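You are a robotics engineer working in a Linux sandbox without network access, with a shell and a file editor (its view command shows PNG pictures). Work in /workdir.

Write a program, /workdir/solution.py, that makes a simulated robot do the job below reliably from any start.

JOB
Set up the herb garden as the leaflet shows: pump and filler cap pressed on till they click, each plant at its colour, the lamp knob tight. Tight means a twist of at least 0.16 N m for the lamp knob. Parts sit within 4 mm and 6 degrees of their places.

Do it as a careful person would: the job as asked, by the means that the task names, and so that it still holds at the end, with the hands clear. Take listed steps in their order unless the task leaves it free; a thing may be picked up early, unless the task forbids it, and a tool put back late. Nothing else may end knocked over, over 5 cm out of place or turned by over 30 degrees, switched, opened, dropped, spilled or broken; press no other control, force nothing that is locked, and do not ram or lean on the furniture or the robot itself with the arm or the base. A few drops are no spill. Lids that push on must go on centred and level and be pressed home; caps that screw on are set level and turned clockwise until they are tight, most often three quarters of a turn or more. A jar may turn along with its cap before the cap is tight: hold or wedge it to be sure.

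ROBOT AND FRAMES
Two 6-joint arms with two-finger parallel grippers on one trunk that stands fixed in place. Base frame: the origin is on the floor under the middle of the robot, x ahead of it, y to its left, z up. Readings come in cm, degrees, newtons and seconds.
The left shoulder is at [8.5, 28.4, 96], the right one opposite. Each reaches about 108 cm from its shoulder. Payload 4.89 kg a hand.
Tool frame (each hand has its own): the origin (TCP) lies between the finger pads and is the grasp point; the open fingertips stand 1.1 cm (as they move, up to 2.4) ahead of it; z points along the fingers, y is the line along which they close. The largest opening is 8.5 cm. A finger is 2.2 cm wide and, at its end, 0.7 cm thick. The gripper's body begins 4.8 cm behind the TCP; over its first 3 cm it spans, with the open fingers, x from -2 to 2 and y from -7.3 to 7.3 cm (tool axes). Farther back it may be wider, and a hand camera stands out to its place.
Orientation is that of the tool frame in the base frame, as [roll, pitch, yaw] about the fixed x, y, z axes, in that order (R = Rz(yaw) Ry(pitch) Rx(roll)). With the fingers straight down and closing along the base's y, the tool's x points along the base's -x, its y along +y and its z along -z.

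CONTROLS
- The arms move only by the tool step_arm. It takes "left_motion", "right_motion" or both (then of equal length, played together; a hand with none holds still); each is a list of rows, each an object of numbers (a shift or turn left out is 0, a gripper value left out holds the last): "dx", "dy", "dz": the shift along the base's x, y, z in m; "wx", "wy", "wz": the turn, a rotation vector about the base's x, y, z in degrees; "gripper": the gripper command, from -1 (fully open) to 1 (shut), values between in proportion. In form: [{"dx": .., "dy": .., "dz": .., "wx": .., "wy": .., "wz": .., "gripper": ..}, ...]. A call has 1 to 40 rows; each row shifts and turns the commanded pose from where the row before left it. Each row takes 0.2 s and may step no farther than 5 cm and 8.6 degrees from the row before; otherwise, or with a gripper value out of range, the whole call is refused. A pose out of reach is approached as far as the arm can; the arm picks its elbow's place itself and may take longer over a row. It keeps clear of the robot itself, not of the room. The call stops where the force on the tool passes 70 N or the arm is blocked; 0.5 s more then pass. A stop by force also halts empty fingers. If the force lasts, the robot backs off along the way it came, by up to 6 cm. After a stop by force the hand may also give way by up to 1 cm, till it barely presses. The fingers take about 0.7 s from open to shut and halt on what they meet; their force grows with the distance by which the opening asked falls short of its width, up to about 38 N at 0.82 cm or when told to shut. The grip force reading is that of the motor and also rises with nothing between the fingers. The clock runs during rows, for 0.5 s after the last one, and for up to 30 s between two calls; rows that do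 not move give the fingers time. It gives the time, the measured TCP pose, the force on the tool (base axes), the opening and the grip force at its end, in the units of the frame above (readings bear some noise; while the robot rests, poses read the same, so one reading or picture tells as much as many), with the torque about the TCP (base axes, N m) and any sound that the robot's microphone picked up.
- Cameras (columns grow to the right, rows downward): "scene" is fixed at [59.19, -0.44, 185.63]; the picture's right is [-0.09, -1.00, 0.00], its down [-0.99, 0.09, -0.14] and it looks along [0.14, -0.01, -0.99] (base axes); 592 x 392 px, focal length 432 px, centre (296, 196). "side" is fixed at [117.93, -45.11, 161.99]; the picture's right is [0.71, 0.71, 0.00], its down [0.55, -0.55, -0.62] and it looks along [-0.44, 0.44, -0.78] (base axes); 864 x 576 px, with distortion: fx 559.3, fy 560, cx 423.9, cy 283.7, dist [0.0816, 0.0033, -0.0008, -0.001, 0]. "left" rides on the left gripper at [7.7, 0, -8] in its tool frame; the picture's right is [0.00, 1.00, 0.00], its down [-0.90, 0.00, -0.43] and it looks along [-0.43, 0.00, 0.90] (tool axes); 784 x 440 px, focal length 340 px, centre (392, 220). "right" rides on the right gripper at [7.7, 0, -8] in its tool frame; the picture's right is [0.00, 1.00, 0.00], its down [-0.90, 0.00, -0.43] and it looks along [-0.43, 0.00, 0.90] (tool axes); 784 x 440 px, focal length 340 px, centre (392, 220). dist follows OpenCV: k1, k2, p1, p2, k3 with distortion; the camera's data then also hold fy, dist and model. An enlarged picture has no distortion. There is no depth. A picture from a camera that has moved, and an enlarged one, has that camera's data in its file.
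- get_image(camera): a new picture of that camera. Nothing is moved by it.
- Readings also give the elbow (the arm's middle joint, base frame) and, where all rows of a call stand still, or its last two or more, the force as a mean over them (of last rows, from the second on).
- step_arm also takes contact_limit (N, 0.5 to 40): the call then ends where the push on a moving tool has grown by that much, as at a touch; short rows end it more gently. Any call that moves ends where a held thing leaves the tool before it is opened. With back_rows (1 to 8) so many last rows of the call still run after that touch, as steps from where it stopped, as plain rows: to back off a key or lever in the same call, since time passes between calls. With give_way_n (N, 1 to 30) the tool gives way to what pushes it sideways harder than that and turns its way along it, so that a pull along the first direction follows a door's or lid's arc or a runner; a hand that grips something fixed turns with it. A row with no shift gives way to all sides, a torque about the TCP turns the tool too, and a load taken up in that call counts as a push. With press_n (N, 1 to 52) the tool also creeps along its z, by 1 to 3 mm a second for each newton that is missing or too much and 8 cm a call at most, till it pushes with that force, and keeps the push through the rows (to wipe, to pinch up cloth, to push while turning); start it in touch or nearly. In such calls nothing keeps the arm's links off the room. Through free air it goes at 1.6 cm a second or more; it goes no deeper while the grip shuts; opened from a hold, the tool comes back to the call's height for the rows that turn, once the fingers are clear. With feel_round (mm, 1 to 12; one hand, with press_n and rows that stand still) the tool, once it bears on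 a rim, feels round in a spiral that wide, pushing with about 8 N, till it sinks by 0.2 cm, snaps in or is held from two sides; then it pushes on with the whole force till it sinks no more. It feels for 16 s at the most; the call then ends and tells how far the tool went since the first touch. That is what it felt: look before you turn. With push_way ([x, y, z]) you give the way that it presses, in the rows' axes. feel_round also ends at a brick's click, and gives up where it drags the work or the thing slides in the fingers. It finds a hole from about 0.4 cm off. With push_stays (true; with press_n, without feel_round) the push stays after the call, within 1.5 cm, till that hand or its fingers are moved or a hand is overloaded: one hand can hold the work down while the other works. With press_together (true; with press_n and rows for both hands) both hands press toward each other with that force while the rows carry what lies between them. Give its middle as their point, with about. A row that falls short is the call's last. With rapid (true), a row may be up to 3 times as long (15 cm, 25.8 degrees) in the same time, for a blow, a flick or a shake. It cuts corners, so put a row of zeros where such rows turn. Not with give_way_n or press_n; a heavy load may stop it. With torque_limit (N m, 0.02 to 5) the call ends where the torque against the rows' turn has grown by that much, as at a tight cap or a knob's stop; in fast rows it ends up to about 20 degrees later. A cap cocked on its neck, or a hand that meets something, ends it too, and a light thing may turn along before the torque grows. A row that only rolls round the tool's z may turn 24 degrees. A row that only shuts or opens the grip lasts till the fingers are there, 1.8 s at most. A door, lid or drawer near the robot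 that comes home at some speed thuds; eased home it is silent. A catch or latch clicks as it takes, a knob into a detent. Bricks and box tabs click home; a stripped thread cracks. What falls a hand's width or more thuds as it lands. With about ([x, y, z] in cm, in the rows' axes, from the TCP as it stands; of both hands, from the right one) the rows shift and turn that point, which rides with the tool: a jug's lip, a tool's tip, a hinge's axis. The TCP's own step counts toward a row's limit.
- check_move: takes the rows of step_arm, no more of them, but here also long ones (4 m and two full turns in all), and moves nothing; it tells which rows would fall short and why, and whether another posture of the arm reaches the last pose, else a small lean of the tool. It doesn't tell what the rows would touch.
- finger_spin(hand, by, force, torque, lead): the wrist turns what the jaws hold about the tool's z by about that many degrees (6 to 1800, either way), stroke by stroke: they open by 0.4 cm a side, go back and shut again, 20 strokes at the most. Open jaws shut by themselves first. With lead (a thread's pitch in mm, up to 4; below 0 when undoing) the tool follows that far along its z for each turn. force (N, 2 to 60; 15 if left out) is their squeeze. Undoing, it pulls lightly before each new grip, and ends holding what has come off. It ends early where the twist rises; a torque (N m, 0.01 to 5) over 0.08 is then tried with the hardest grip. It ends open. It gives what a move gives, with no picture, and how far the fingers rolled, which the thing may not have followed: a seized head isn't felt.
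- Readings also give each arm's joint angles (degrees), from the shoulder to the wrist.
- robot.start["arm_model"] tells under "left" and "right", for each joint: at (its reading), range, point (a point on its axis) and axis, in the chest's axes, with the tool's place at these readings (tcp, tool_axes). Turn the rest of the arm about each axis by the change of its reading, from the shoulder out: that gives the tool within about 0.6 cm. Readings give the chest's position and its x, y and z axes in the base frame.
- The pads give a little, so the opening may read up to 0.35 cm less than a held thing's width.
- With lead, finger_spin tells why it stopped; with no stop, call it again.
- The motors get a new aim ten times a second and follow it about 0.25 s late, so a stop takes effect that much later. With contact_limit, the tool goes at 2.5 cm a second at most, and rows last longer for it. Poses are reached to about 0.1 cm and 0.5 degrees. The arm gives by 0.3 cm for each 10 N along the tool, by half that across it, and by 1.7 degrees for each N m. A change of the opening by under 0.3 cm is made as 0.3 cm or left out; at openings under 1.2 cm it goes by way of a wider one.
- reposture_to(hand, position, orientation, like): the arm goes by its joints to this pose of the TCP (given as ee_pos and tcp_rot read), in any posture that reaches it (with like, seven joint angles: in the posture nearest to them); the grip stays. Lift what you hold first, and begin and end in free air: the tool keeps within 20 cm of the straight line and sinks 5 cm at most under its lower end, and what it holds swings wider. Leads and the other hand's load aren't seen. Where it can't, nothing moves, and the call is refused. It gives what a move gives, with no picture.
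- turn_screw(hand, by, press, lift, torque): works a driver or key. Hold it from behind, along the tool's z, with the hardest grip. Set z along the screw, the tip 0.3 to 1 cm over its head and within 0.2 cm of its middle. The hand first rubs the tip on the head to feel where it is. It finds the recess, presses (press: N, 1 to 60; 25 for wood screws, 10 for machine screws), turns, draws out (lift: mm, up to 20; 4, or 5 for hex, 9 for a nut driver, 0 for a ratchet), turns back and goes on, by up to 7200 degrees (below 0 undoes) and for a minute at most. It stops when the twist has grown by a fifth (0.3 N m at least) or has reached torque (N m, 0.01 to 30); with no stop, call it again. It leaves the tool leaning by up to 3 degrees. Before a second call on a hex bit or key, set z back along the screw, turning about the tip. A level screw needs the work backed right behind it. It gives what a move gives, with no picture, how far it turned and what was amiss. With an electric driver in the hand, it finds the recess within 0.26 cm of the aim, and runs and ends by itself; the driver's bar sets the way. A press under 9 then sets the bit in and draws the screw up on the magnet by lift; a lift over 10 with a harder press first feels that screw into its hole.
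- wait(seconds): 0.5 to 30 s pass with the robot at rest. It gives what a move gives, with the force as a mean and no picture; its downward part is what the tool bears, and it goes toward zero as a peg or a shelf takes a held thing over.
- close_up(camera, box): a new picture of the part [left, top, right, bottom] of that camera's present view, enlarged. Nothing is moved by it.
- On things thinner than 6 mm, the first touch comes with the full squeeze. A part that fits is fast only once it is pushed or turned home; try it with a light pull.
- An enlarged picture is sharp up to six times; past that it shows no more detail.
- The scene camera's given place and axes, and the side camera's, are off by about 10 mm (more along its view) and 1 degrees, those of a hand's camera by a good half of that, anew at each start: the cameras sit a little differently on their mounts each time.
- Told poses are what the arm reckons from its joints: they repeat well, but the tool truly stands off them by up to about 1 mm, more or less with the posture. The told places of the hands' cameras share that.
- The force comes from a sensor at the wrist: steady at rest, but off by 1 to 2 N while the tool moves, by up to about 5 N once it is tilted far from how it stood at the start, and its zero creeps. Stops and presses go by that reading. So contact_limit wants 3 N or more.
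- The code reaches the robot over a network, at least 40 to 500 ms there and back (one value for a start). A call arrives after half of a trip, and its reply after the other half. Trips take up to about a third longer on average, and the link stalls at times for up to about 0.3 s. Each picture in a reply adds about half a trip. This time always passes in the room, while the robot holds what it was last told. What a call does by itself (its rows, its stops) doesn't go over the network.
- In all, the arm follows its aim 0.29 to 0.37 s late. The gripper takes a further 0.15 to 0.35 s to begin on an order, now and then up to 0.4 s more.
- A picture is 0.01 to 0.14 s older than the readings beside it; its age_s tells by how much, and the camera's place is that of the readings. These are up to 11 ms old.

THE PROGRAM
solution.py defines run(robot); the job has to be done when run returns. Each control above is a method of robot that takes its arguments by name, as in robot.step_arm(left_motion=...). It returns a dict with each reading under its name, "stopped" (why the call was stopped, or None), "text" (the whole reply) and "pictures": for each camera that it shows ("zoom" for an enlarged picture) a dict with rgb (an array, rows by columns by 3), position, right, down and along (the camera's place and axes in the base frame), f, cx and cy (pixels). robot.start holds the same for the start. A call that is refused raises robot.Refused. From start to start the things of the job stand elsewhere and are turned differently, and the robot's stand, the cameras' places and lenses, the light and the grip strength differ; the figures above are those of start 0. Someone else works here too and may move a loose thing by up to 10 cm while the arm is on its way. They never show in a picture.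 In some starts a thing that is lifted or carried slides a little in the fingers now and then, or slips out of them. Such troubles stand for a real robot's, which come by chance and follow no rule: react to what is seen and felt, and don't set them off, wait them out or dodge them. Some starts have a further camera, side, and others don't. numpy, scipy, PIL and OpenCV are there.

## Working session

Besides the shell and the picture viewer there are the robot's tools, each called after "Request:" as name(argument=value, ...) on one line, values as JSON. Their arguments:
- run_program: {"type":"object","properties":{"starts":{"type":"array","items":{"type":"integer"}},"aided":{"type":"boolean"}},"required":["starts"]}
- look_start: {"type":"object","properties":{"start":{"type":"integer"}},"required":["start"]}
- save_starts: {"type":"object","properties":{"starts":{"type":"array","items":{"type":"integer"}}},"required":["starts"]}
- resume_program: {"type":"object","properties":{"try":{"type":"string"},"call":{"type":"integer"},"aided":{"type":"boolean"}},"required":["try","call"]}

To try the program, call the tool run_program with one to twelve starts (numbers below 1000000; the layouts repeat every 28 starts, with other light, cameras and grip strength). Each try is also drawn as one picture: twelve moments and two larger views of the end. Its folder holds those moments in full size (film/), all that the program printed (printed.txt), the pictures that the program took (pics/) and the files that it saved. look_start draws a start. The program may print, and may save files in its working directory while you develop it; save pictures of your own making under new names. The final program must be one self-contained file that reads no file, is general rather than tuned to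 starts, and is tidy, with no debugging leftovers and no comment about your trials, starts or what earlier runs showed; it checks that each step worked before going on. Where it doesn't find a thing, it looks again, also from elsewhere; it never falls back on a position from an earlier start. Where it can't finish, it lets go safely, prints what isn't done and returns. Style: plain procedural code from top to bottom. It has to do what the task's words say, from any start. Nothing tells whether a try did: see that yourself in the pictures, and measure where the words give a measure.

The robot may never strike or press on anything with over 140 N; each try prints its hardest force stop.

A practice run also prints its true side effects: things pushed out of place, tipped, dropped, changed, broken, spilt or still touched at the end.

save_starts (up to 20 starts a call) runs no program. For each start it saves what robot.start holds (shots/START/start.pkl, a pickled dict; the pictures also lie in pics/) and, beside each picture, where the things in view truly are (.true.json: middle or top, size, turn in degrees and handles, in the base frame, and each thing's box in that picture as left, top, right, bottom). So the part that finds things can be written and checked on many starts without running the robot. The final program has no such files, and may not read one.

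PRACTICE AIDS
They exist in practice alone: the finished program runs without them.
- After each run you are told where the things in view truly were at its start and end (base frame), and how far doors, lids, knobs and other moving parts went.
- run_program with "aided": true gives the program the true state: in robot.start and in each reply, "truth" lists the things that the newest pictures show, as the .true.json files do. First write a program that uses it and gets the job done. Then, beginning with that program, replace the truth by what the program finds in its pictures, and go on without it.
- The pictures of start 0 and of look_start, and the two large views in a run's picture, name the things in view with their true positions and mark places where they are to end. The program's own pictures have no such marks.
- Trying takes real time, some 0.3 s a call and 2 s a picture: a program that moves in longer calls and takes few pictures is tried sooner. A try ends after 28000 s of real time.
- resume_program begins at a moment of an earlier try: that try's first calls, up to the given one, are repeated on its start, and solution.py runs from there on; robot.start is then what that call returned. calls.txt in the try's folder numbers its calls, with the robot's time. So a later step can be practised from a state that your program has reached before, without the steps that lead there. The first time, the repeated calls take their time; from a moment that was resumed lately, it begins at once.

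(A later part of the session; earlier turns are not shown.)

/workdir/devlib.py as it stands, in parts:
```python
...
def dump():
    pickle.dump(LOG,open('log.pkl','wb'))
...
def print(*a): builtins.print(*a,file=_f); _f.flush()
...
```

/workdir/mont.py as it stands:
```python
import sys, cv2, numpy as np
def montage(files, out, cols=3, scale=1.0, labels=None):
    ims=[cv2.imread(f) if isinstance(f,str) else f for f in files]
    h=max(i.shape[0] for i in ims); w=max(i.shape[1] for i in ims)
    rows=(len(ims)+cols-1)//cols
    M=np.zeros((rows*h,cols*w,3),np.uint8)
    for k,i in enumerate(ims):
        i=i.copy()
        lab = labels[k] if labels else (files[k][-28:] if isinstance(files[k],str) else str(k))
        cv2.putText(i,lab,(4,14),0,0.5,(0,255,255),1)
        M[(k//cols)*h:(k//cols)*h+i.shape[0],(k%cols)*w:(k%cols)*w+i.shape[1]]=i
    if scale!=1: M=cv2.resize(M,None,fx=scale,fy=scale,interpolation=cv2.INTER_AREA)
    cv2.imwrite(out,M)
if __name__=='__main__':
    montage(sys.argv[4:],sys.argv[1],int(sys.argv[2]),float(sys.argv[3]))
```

```bash
cd /workdir; d=$(ls -d runs/* | tail -1); echo $d; grep -v "stop None" $d/out.txt; python3 - <<EOF
import pickle,cv2
from mont import montage
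L=pickle.load(open('$d/log.pkl','rb'))
print([(i,p['tag']) for i,p in enumerate(L)])
def m(ids,out): montage([L[i]['rgb'][:,:,::-1] for i in ids],out,3,0.85,[f"{i} {L[i]['tag']}" for i in ids])
m([i for i,p in enumerate(L) if p['tag'] in('peg','socket','tank','pump')],'v/a.png')
m([i for i,p in enumerate(L) if p['tag'] in('cap','dome','knob','posttop','post')],'v/b.png')
m([i for i,p in enumerate(L) if p['tag'] in('hub','basket','plants','plug')],'v/c.png')
EOF
```

```text
runs/004_start0
skip peg 30 0 [85.61222817  2.52141929 95.06845968] 83.53207710443228
go right [ 83.07 -41.75  99.81] err [-0.11  2.89  0.02] [ -0.07  -0.04 -14.46] F [-1.4, 1.2, -1.3] stop stopped in row 9 (right hand): the arm was blocked (forearm on something outside); the commanded pose is now the measured one pics [] t 87.4 real 0.8
[(0, 'deck'), (1, 'deck'), (2, 'deck'), (3, 'deck'), (4, 'deck'), (5, 'deck'), (6, 'peg'), (7, 'tank'), (8, 'socket'), (9, 'peg'), (10, 'tank'), (11, 'socket'), (12, 'tank'), (13, 'socket'), (14, 'socket'), (15, 'pump'), (16, 'pump'), (17, 'pump'), (18, 'cap'), (19, 'dome'), (20, 'cap'), (21, 'dome'), (22, 'cap'), (23, 'dome'), (24, 'knob'), (25, 'knob'), (26, 'knob'), (27, 'hub'), (28, 'lamp'), (29, 'hub'), (30, 'lamp'), (31, 'hub'), (32, 'lamp'), (33, 'hub'), (34, 'lamp'), (35, 'posttop'), (36, 'post'), (37, 'posttop'), (38, 'post'), (39, 'posttop'), (40, 'post'), (41, 'deck'), (42, 'deck'), (43, 'deck'), (44, 'deck'), (45, 'deck'), (46, 'deck'), (47, 'basket'), (48, 'baskets'), (49, 'basket'), (50, 'baskets'), (51, 'basket'), (52, 'baskets'), (53, 'plants'), (54, 'plug'), (55, 'plants'), (56, 'plug'), (57, 'plants'), (58, 'plug'), (59, 'plants'), (60, 'plug')]
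```

View /workdir/v/a.png

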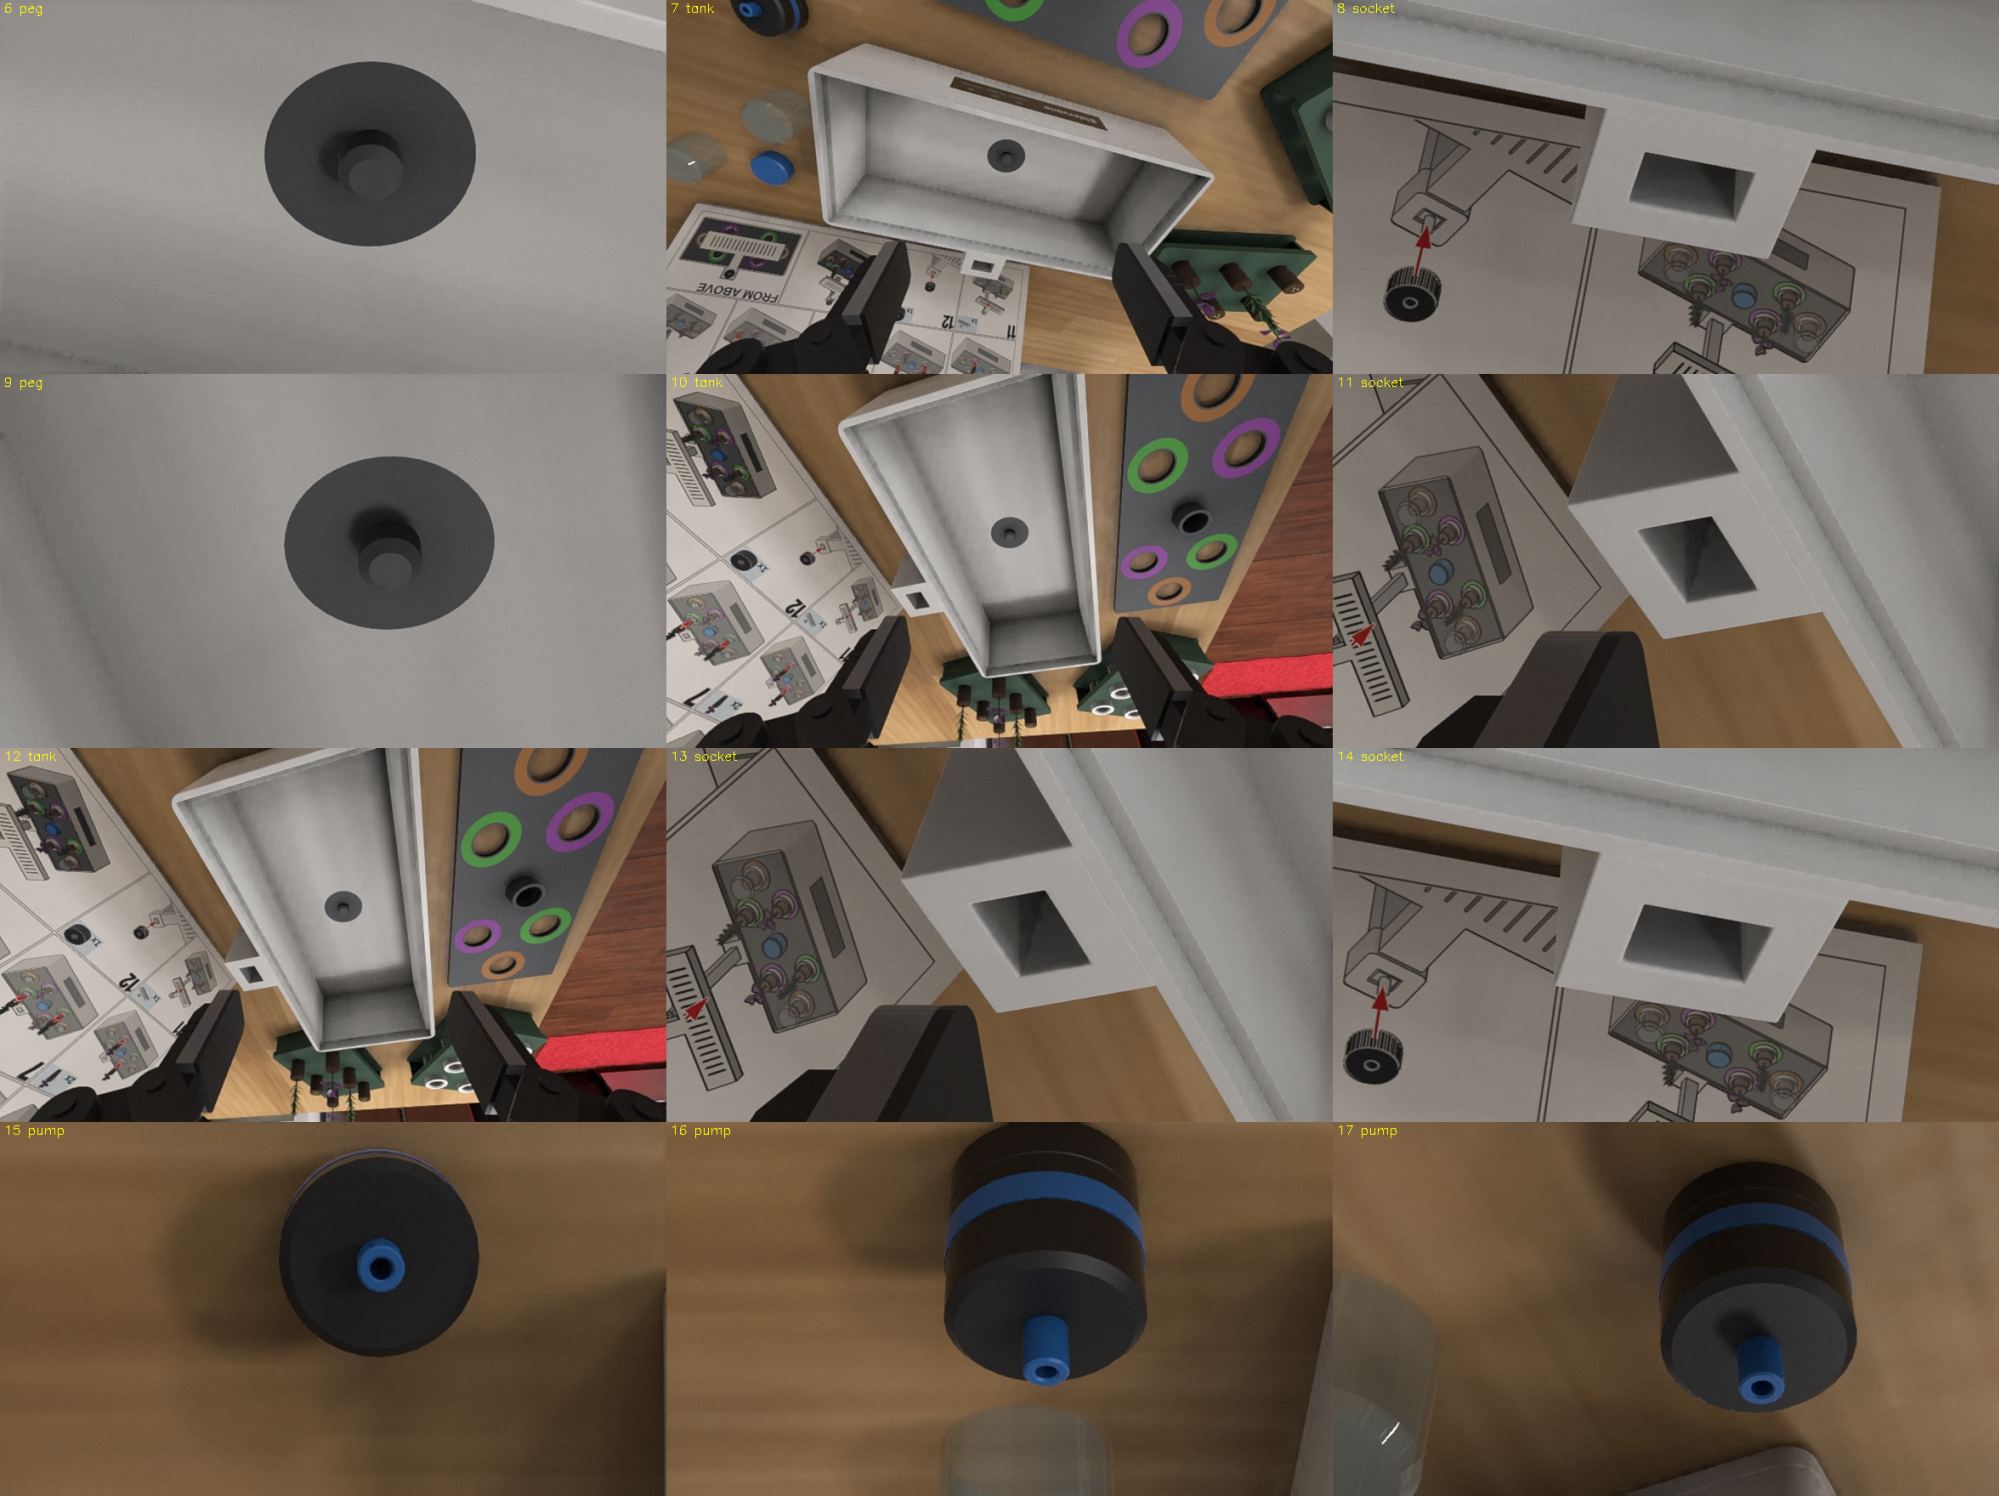

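View /workdir/v/b.png

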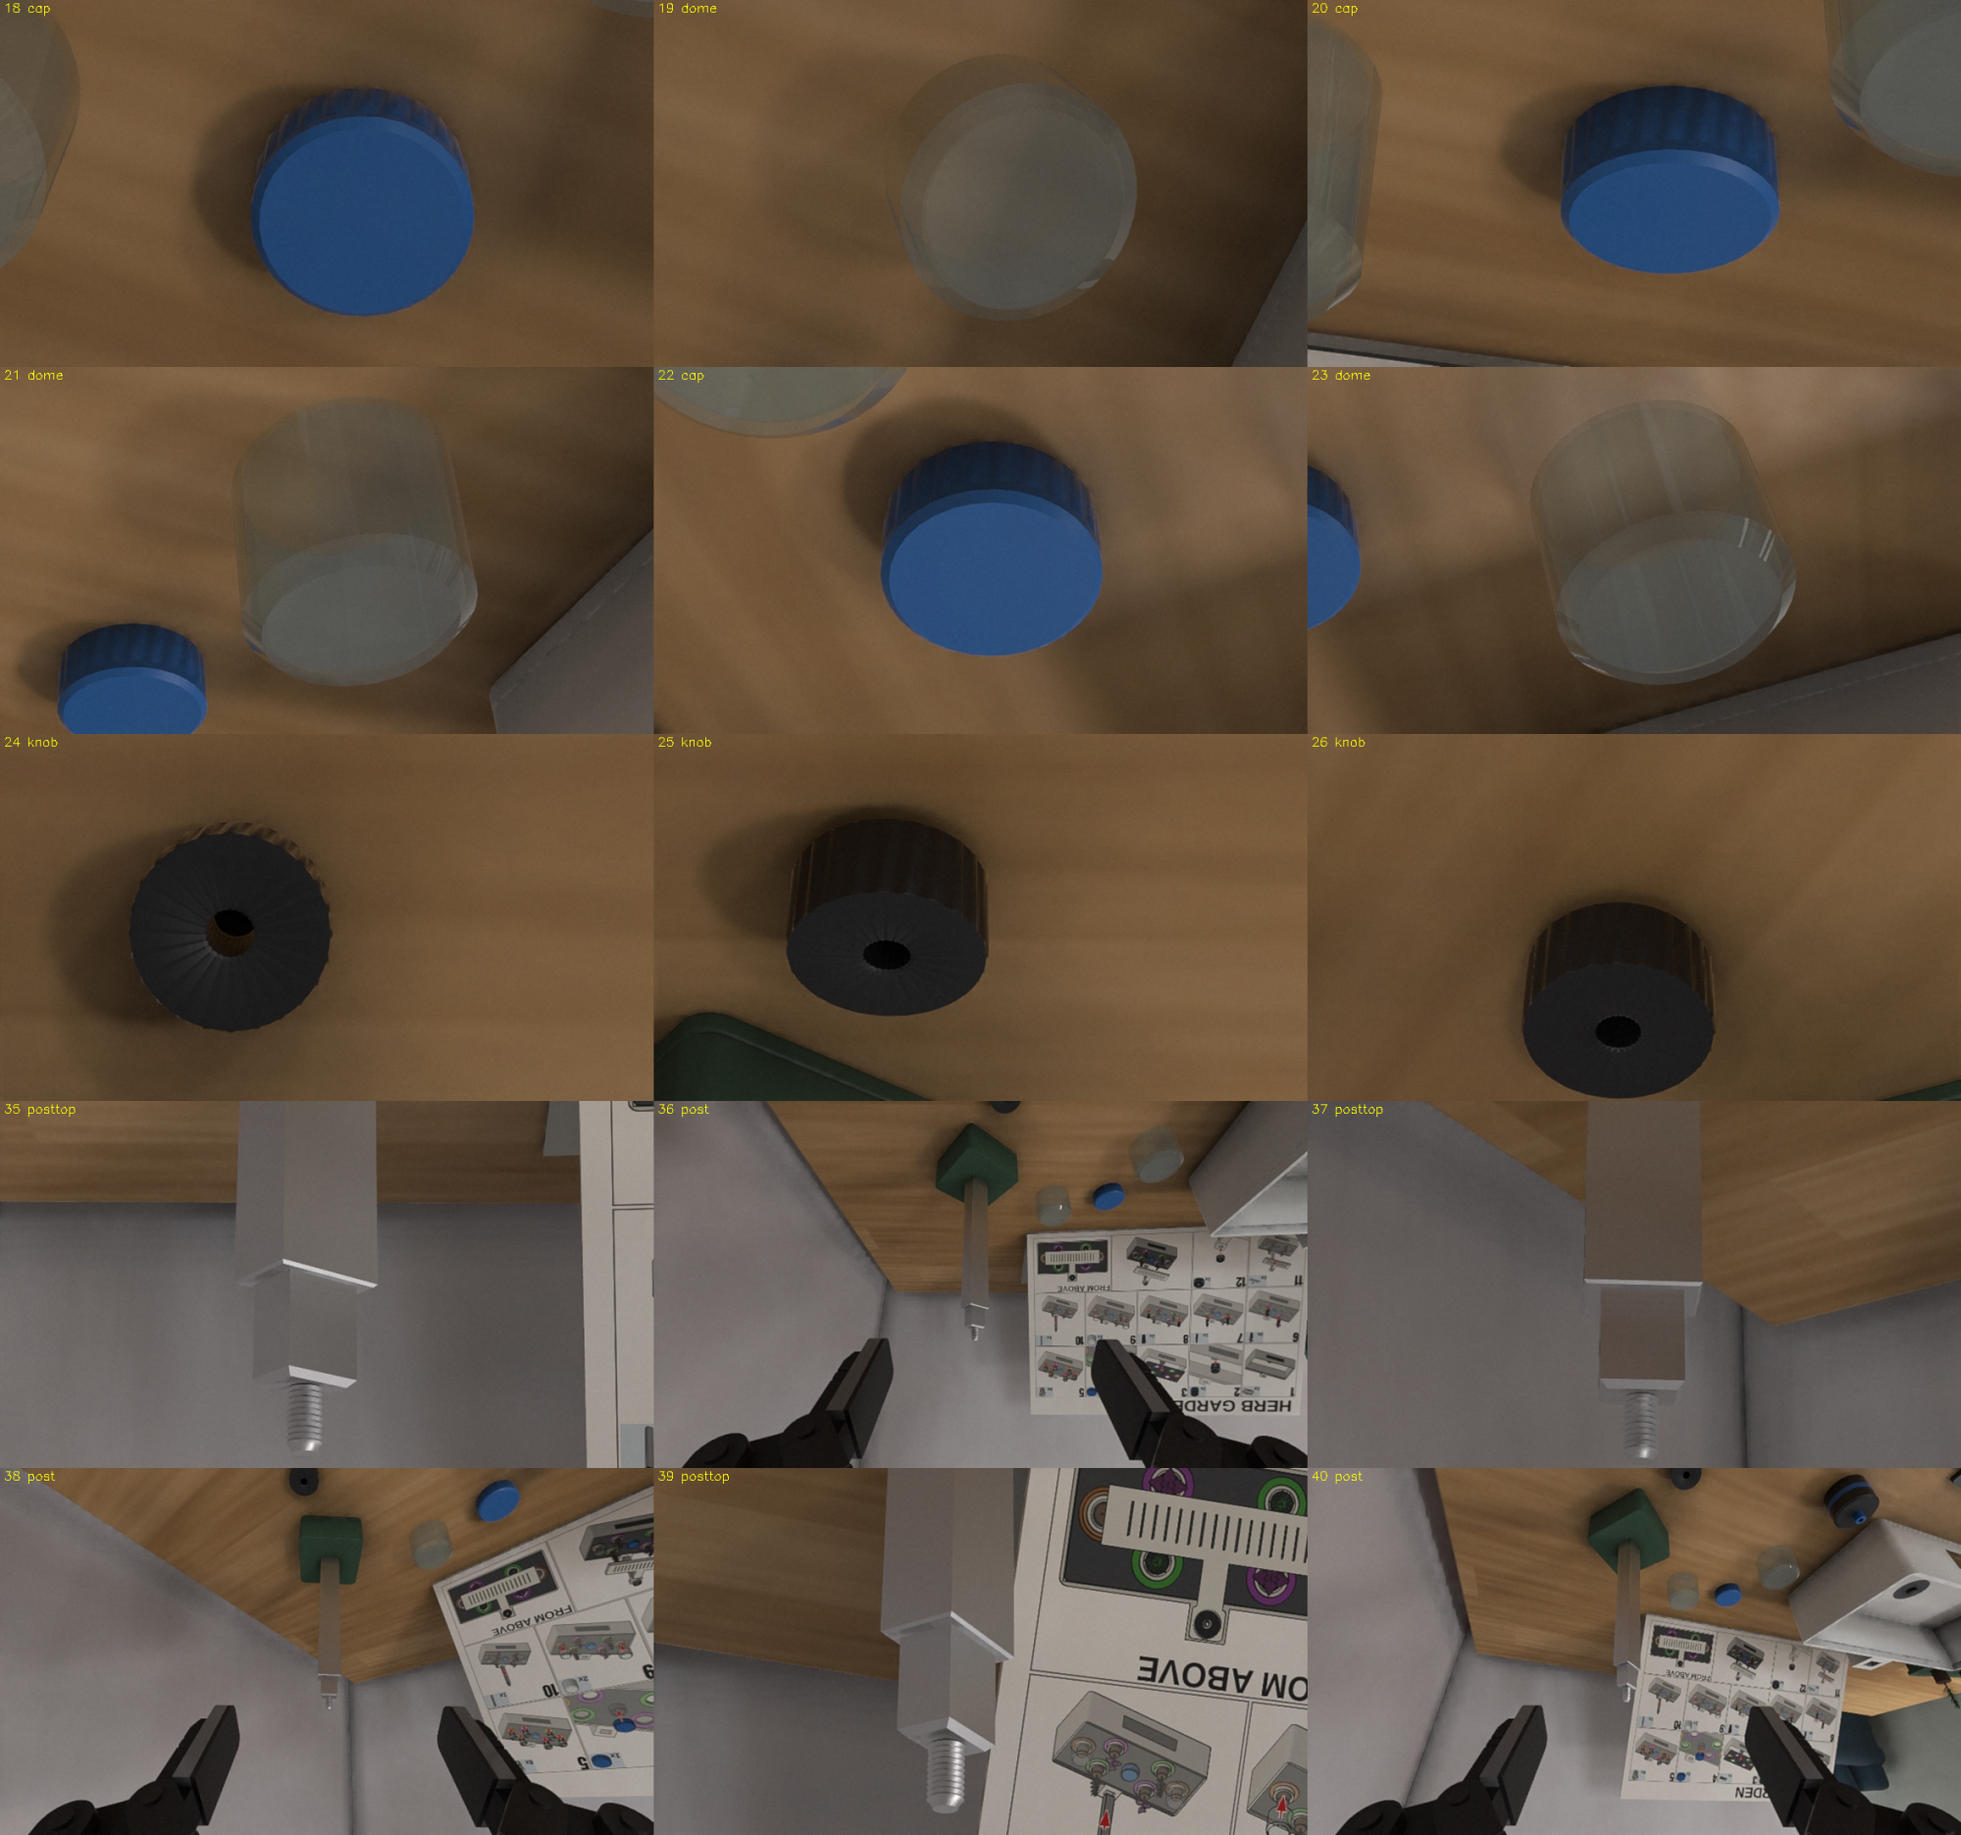

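View /workdir/v/c.png

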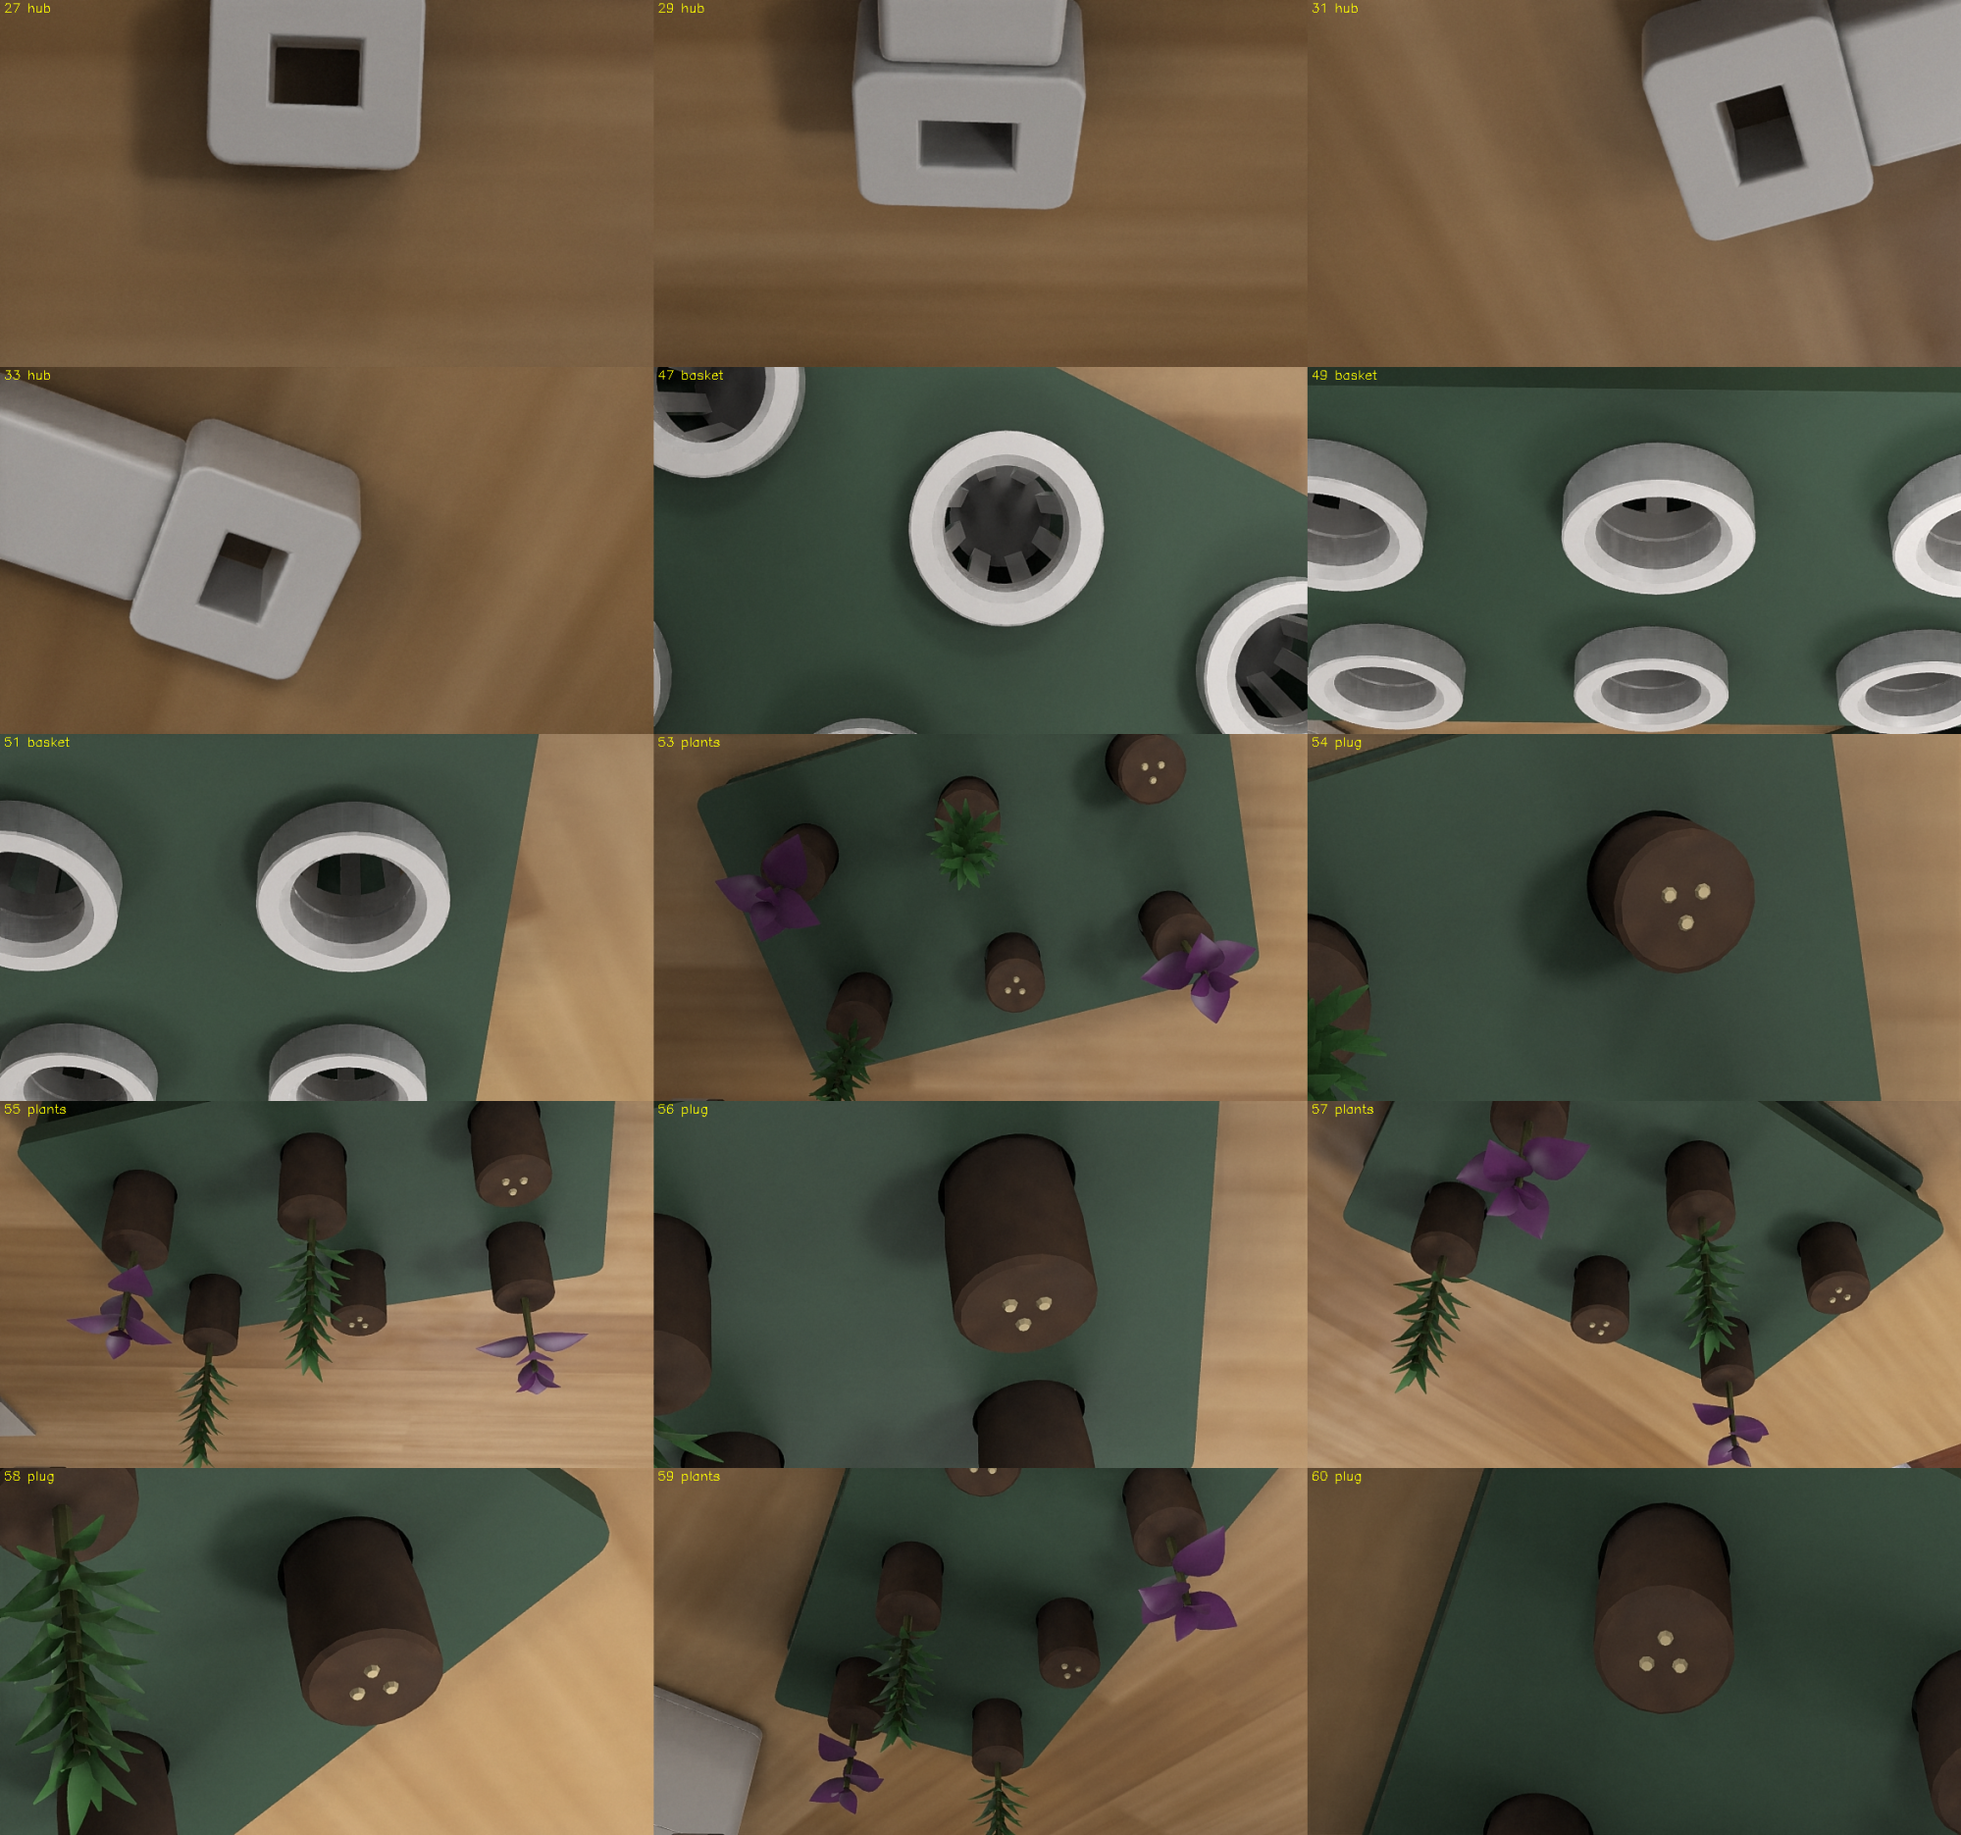

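```bash
cd /workdir; cat > vis0.py <<'EOF'
# offline measuring tools
import pickle, cv2, numpy as np
from scipy.spatial.transform import Rotation as Rot
from scipy.ndimage import map_coordinates
def rv(v): return Rot.from_rotvec(np.radians(v)).as_matrix()
def cam(pic, m):
    A=np.array([pic['right'],pic['down'],pic['along']],float)
    u,_,vt=np.linalg.svd(A); A=u@vt
    return np.array(pic['position'])+A.T@m[:3], rv(m[3:6])@A
def proj(pic,m,P):
    C,A=cam(pic,m); q=(P-C)@A.T
    return q[...,:2]/q[...,2:]*pic['f']+np.array([pic['cx'],pic['cy']])-0.5
def chans(pic):
    if 'ch' not in pic:
        im=cv2.GaussianBlur(pic['rgb'].astype(np.float32),(0,0),0.8)
        pic['ch']=im
    return pic['ch']
CH={'L':(1/3,1/3,1/3),'W':(1,0,-1),'G':(-.5,1,-.5),'RG':(1,-1,0)}
def feat(pic,k):
    key='f_'+k
    if key not in pic:
        im=chans(pic)
        if k=='Wn': pic[key]=(im[...,0]-im[...,2])/(im.sum(2)+10)*300
        elif k=='RGn': pic[key]=(im[...,0]-im[...,1])/(im.sum(2)+10)*300
        else: pic[key]=im@np.array(CH[k],np.float32)
    return pic[key]
def circle(r,z,x=0,y=0,n=48):
    a=np.arange(n)*2*np.pi/n
    return np.c_[x+r*np.cos(a),y+r*np.sin(a),np.full(n,float(z))]
def rect(a,b,z,x=0,y=0):
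    return np.array([[x-a/2,y-b/2,z],[x+a/2,y-b/2,z],[x+a/2,y+b/2,z],[x-a/2,y+b/2,z]],float)
def place(P,x,y,z,yaw): return P@rv([0,0,yaw]).T+np.array([x,y,z])
def samples(uv,kind,sp):
    if kind=='hull': idx=cv2.convexHull(uv.astype(np.float32),returnPoints=False)[:,0]
    else: idx=np.arange(len(uv))
    q=uv[idx]; d=np.roll(q,-1,0)-q
    s=np.sign(np.sum(q[:,0]*d[:,1]-q[:,1]*d[:,0])); l=np.linalg.norm(d,axis=1)+1e-9
    c=np.r_[0,np.cumsum(l)]; n=int(np.clip(c[-1]/sp,12,200)); t=(np.arange(n)+.5)/n*c[-1]
    k=np.searchsorted(c,t)-1; fr=(t-c[k])/l[k]
    N=s*np.c_[d[k,1],-d[k,0]]/l[k,None]
    return idx[k],np.roll(idx,-1)[k],fr,N
def fit(model,p,free,pics,radii=(12,8,5,3,2,2),verbose=True):
    """model(p,pic)->[(kind,P,chan,sign)], sign=+1: inside is higher, 0: either"""
    p=dict(p)
    M=lambda p,pic: np.array([p.get(pic['cam']+str(i),0) for i in range(6)])
    for rad in radii:
        obs=[]
        for pi,pic in enumerate(pics):
            for fi,(kind,P,ch,sg) in enumerate(model(p,pic)):
                uv=proj(pic,M(p,pic),P); i,j,t,N=samples(uv,kind,4)
                u=proj(pic,M(p,pic),P[i]*(1-t[:,None])+P[j]*t[:,None])
                s=np.arange(-rad-1,rad+1.01,.5); g=u[:,None]+s[None,:,None]*N[:,None]
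                H,W=pic['rgb'].shape[:2]
                ok=(g[...,0].min(1)>1)&(g[...,0].max(1)<W-2)&(g[...,1].min(1)>1)&(g[...,1].max(1)<H-2)
                v=map_coordinates(feat(pic,ch),[g[...,1],g[...,0]],order=1,mode='nearest')
                d=v[:,:-2]-v[:,2:]; d=d*sg if sg else np.abs(d)
                k=np.argmax(d[:,1:-1]*np.exp(-.5*(s[2:-2]/(rad*1.2))**2),1)+1; a=np.arange(len(k))
                y0,y1,y2=d[a,k-1],d[a,k],d[a,k+1]
                off=s[k+1]+.5*np.clip(.5*(y0-y2)/np.minimum(y0-2*y1+y2,-1e-6),-1,1)
                ok&=y1>1.0
                obs.append((pi,fi,i[ok],j[ok],t[ok],N[ok],(u+off[:,None]*N)[ok]))
        def res(p):
            ms=[model(p,pic) for pic in pics]
            return np.concatenate([np.sum((proj(pics[pi],M(p,pics[pi]),ms[pi][fi][1][i]*(1-t[:,None])+ms[pi][fi][1][j]*t[:,None])-e)*N,1) for pi,fi,i,j,t,N,e in obs])
        r=res(p); J=np.array([(res({**p,k:p.get(k,0)+1e-3})-r)/1e-3 for k in free]).T
        dx=np.zeros(len(free))
        for it in range(8):
            e=r+J@dx; w=1/(1+(e/max(rad/4,.5))**2)
            dx=-np.linalg.solve(J.T@(J*w[:,None])+1e-2*np.eye(len(free)),J.T@(w*r))
        for k,d in zip(free,dx): p[k]=p.get(k,0)+d
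    e=res(p)
    if verbose:
        print({k:round(float(p[k]),3) for k in free},'n',len(e),'med',round(np.median(abs(e)),3))
        pis=np.concatenate([[o[0]]*len(o[2]) for o in obs]); print('  per pic',[round(float(np.median(abs(e[pis==i]))),2) for i in range(len(pics)) if (pis==i).any()])
    return p
def draw(model,p,pic):
    im=pic['rgb'][:,:,::-1].copy()
    m=np.array([p.get(pic['cam']+str(i),0) for i in range(6)])
    for kind,P,ch,sg in model(p,pic):
        uv=proj(pic,m,P)
        if kind=='hull': uv=cv2.convexHull(uv.astype(np.float32))[:,0]
        cv2.polylines(im,[np.round(uv*16).astype(np.int32)],True,(0,0,255),1,cv2.LINE_AA,4)
    return im
def tri(pics,uvs,p):
    A=np.zeros((3,3));b=np.zeros(3)
    for pic,uv in zip(pics,uvs):
        C,R=cam(pic,np.array([p.get(pic['cam']+str(i),0) for i in range(6)]))
        d=R.T@np.array([(uv[0]+.5-pic['cx'])/pic['f'],(uv[1]+.5-pic['cy'])/pic['f'],1]); d/=np.linalg.norm(d)
        Q=np.eye(3)-np.outer(d,d); A+=Q; b+=Q@C
    return np.linalg.solve(A,b)
EOF
cat > m1.py <<'EOF'
from vis0 import *
from mont import montage
L=pickle.load(open('runs/004_start0/log.pkl','rb'))
def deck(p,pic):
    out=[]
    for x,y,ch,sg in [(0,p['a'],'W',1),(0,-p['a'],'W',1),(p['c'],p['b'],'G',-1),(-p['c'],-p['b'],'G',-1),(-p['c'],p['b'],'G',1),(p['c'],-p['b'],'G',1)]:
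        out.append(('loop',place(circle(p['r'],0,x,y),p['x'],p['y'],p['z'],p['yaw']),ch,sg))
    return out
p=dict(x=69.6,y=4.8,z=74.4,yaw=2,a=11.5,b=5.7,c=3.6,r=2.5)
for h,ids in (('right',range(6)),('left',range(41,47))):
    pics=[L[i] for i in ids]
    m=[h+str(i) for i in range(6)]
    p=fit(deck,p,['x','y','yaw']+m,pics,(12,10,8,6,4),False)
    p=fit(deck,p,['x','y','z','yaw','a','b','c','r']+m,pics,(6,4,3,2,2))
p=fit(deck,p,['x','y','z','yaw','a','b','c','r']+[h+str(i) for h in('left','right') for i in range(6)],[L[i] for i in [*range(6),*range(41,47)]],(3,2,2))
pickle.dump(p,open('cal4.pkl','wb'))
montage([draw(deck,p,L[i]) for i in (1,3,42,45)],'v/a.png',2)
EOF
python3 m1.py
```

```text
{'x': 69.589, 'y': 4.671, 'z': 74.593, 'yaw': 2.33, 'a': 11.483, 'b': 5.791, 'c': 3.594, 'r': 2.551, 'right0': -0.48, 'right1': -0.009, 'right2': -0.313, 'right3': 0.118, 'right4': 0.117, 'right5': 0.314} n 1496 med 0.079
  per pic [0.08, 0.06, 0.12, 0.08, 0.07, 0.06]
{'x': 69.547, 'y': 4.782, 'z': 74.712, 'yaw': 2.772, 'a': 11.463, 'b': 5.781, 'c': 3.589, 'r': 2.542, 'left0': -0.668, 'left1': 0.618, 'left2': 0.532, 'left3': -0.73, 'left4': -0.76, 'left5': 1.076} n 1527 med 0.085
  per pic [0.08, 0.08, 0.1, 0.17, 0.06, 0.06]
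{'x': 69.559, 'y': 4.735, 'z': 74.678, 'yaw': 2.768, 'a': 11.535, 'b': 5.819, 'c': 3.611, 'r': 2.559, 'left0': -0.685, 'left1': 0.624, 'left2': 0.38, 'left3': -0.682, 'left4': -0.738, 'left5': 1.063, 'right0': -0.523, 'right1': -0.214, 'right2': -0.544, 'right3': 0.568, 'right4': -0.103, 'right5': 0.723} n 3023 med 0.272
  per pic [0.16, 0.39, 0.23, 0.25, 0.58, 0.48, 0.14, 0.3, 0.43, 0.12, 0.46, 0.14]
```

```bash
cd /workdir; cat > m2.py <<'EOF'
from vis0 import *
from mont import montage
L=pickle.load(open('runs/004_start0/log.pkl','rb'))
def deck(p,pic):
    out=[]
    for x,y,ch,sg in [(0,p['a'],'W',1),(0,-p['a'],'W',1),(p['c'],p['b'],'G',-1),(-p['c'],-p['b'],'G',-1),(-p['c'],p['b'],'G',1),(p['c'],-p['b'],'G',1)]:
        out.append(('loop',place(circle(p['r'],0,x,y),p['x'],p['y'],p['z'],p['yaw']),ch,sg))
    return out
p=dict(x=69.6,y=4.8,z=74.4,yaw=2,a=11.5,b=5.8,c=3.6,r=2.55)
for h,ids in (('left',range(41,47)),('right',range(6))):
    pics=[L[i] for i in ids]
    m=[h+str(i) for i in range(6)]
    p=fit(deck,p,['x','y','yaw']+m,pics,(12,10,8,6,4),False)
    p=fit(deck,p,['x','y','z','yaw']+m,pics,(6,4,3,2,2))
cal={k:v for k,v in p.items() if k[:4] in('left','righ')}
pickle.dump(cal,open('cal4.pkl','wb'))
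ims=[]
def go(name,model,p0,stages,ids):
    print('##',name); p={**cal,**p0}; pics=[L[i] for i in ids]
    for n,(free,rad) in enumerate(stages): p=fit(model,p,free.split(),pics,rad,n==len(stages)-1)
    ims.extend(draw(model,p,L[i]) for i in ids[:2]); return p
pl=lambda P,p: place(P,p['x'],p['y'],p.get('z',0),p.get('yaw',0))
go('deckedge',lambda p,pic:[('loop',pl(rect(p['A'],p['B'],0),p),'W',-1),('loop',pl(circle(p['rh'],0,0,11.5),p),'W',-1),('loop',pl(circle(p['rn'],p['hn']),p),'L',1),('loop',pl(circle(p['ri'],p['hn']),p),'L',-1)],dict(x=p['x'],y=p['y'],z=p['z'],yaw=p['yaw'],A=13,B=29,rh=1.5,rn=1.35,ri=1.05,hn=1.7),[('A B rh rn ri hn',(4,3,2,2))],[0,1,2,4]); ims.clear()
go('seat',lambda p,pic:[('loop',pl(circle(p['r'],0),p),'L',-1),('loop',pl(circle(p['rp'],p['h']),p),'L',1)],dict(x=87.5,y=3.85,z=74.4,r=1.9,rp=.4,h=1.),[('x y',(30,20,10)),('x y z r',(12,8,6)),('x y z r rp h',(8,6,4,3,3))],[6,9])
go('tank',lambda p,pic:[('loop',pl(rect(p['A'],p['B'],0),p),'W',-1)],dict(x=87.5,y=3.85,z=82.3,yaw=5,A=14,B=30),[('x y yaw',(8,6,4)),('x y z yaw A B',(4,3,3))],[7,10])
go('socket',lambda p,pic:[('loop',pl(rect(p['A'],p['B'],0),p),'L',-1),('loop',pl(rect(p['C'],p['D'],0,p['o']),p),'L',1)],dict(x=96.2,y=4.6,z=82.3,yaw=5,A=1.5,B=1.9,C=3.4,D=3.6,o=0),[('x y',(30,20,12)),('x y z yaw A B C D o',(12,8,5,3,3))],[8,11,14])
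go('pump',lambda p,pic:[('hull',pl(np.r_[circle(p['r'],74.05),circle(p['r'],p['h']),circle(p['r']-.2,p['h']+.2)],p),'W',-1),('loop',pl(circle(p['rn'],p['hn']),p),'W',-1)],dict(x=82.,y=-17.8,r=1.8,h=77.4,rn=.38,hn=78.7),[('x y',(40,30,20)),('x y r h hn',(20,12,8)),('x y r h rn hn',(6,4,3))],[15,17,16])
go('cap',lambda p,pic:[('hull',pl(np.r_[circle(p['r'],p['h0']),circle(p['r'],p['h']-.15),circle(p['r']-.15,p['h'])],p),'W',-1)],dict(x=97.2,y=-19.7,r=1.8,h=75.5,h0=74),[('x y',(40,30,20)),('x y r h h0',(20,12,8,6,4,3))],[18,20,22])
go('dome',lambda p,pic:[('hull',pl(np.r_[circle(p['r'],p['h0']),circle(p['r'],p['h']-.3),circle(p['r']-.3,p['h'])],p),'Wn',-1)],dict(x=90.4,y=-17.7,r=2.2,h=77.7,h0=74),[('x y',(20,12)),('x y r h h0',(12,8,6,4,3))],[19,21,23])
go('knob',lambda p,pic:[('hull',pl(np.r_[circle(p['r'],p['h0']),circle(p['r'],p['h'])],p),'W',-1),('loop',pl(circle(p['rn'],p['h']),p),'L',-1)],dict(x=84.6,y=-33,r=1.4,h=75.3,h0=74,rn=.33),[('x y',(60,40,30,20)),('x y r h h0 rn',(20,12,8,6,4,3))],[24,25,26])
go('basket',lambda p,pic:[('hull',pl(np.r_[circle(p['r'],p['h0']),circle(p['r'],p['h'])],p),'L',1),('loop',pl(circle(p['rn'],p['h']),p),'L',-1)],dict(x=69,y=35.8,r=1.7,h=79.3,h0=78.5,rn=1.28),[('x y',(20,12)),('x y r h h0 rn',(12,8,6,4,3))],[47,49,51])
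go('plug',lambda p,pic:[('hull',pl(np.r_[circle(p['r0'],p['h0']),circle(p['r'],p['h']-.15),circle(p['r']-.1,p['h'])],p),'RGn',1)],dict(x=89.6,y=41,r=1.1,h=80,h0=77.6,r0=1.05),[('x y',(20,12)),('x y r h h0 r0',(12,8,6,4,3))],[54,56,58,60])
montage(ims,'v/a.png',4,0.62)
EOF
python3 m2.py
```

```text
{'x': 69.547, 'y': 4.782, 'z': 74.716, 'yaw': 2.815, 'left0': -0.675, 'left1': 0.634, 'left2': 0.434, 'left3': -0.728, 'left4': -0.776, 'left5': 1.116} n 1527 med 0.087
  per pic [0.09, 0.07, 0.11, 0.16, 0.06, 0.06]
{'x': 69.589, 'y': 4.672, 'z': 74.597, 'yaw': 2.302, 'right0': -0.477, 'right1': -0.007, 'right2': -0.356, 'right3': 0.125, 'right4': 0.127, 'right5': 0.289} n 1491 med 0.088
  per pic [0.09, 0.06, 0.11, 0.1, 0.08, 0.08]
## deckedge
{'A': 13.028, 'B': 29.0, 'rh': 1.686, 'rn': 1.482, 'ri': 1.138, 'hn': 1.504} n 1031 med 0.141
  per pic [0.09, 0.12, 0.28, 0.12]
## seat
{'x': 87.512, 'y': 3.716, 'z': 74.757, 'r': 1.998, 'rp': 0.403, 'h': 0.785} n 420 med 0.322
  per pic [0.33, 0.31]
## tank
{'x': 87.524, 'y': 3.718, 'z': 82.238, 'yaw': 4.503, 'A': 14.067, 'B': 30.042} n 281 med 0.242
  per pic [0.36, 0.17]
## socket
{'x': 96.174, 'y': 4.39, 'z': 82.25, 'yaw': 4.483, 'A': 1.472, 'B': 2.125, 'C': 3.391, 'D': 3.947, 'o': 0.001} n 849 med 0.608
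  per pic [0.99, 0.13, 0.71]
## pump
{'x': 81.156, 'y': -17.671, 'r': 1.799, 'h': 77.152, 'rn': 0.4, 'hn': 78.328} n 675 med 0.857
  per pic [0.58, 1.2, 0.88]
## cap
{'x': 97.767, 'y': -19.539, 'r': 1.831, 'h': 75.471, 'h0': 74.041} n 600 med 0.606
  per pic [0.45, 0.83, 0.63]
## dome
{'x': 90.391, 'y': -17.923, 'r': 2.145, 'h': 77.685, 'h0': 74.015} n 546 med 0.807
  per pic [0.5, 0.69, 1.23]
## knob
{'x': 84.604, 'y': -33.943, 'r': 1.371, 'h': 75.577, 'h0': 74.314, 'rn': 0.323} n 675 med 0.836
  per pic [0.97, 0.85, 0.58]
## basket
{'x': 68.947, 'y': 35.79, 'r': 1.814, 'h': 79.256, 'h0': 78.594, 'rn': 1.169} n 767 med 0.649
  per pic [0.23, 1.96, 1.11]
## plug
{'x': 89.496, 'y': 40.91, 'r': 1.103, 'h': 80.213, 'h0': 77.462, 'r0': 1.055} n 684 med 0.85
  per pic [1.03, 0.56, 0.89, 0.91]
```

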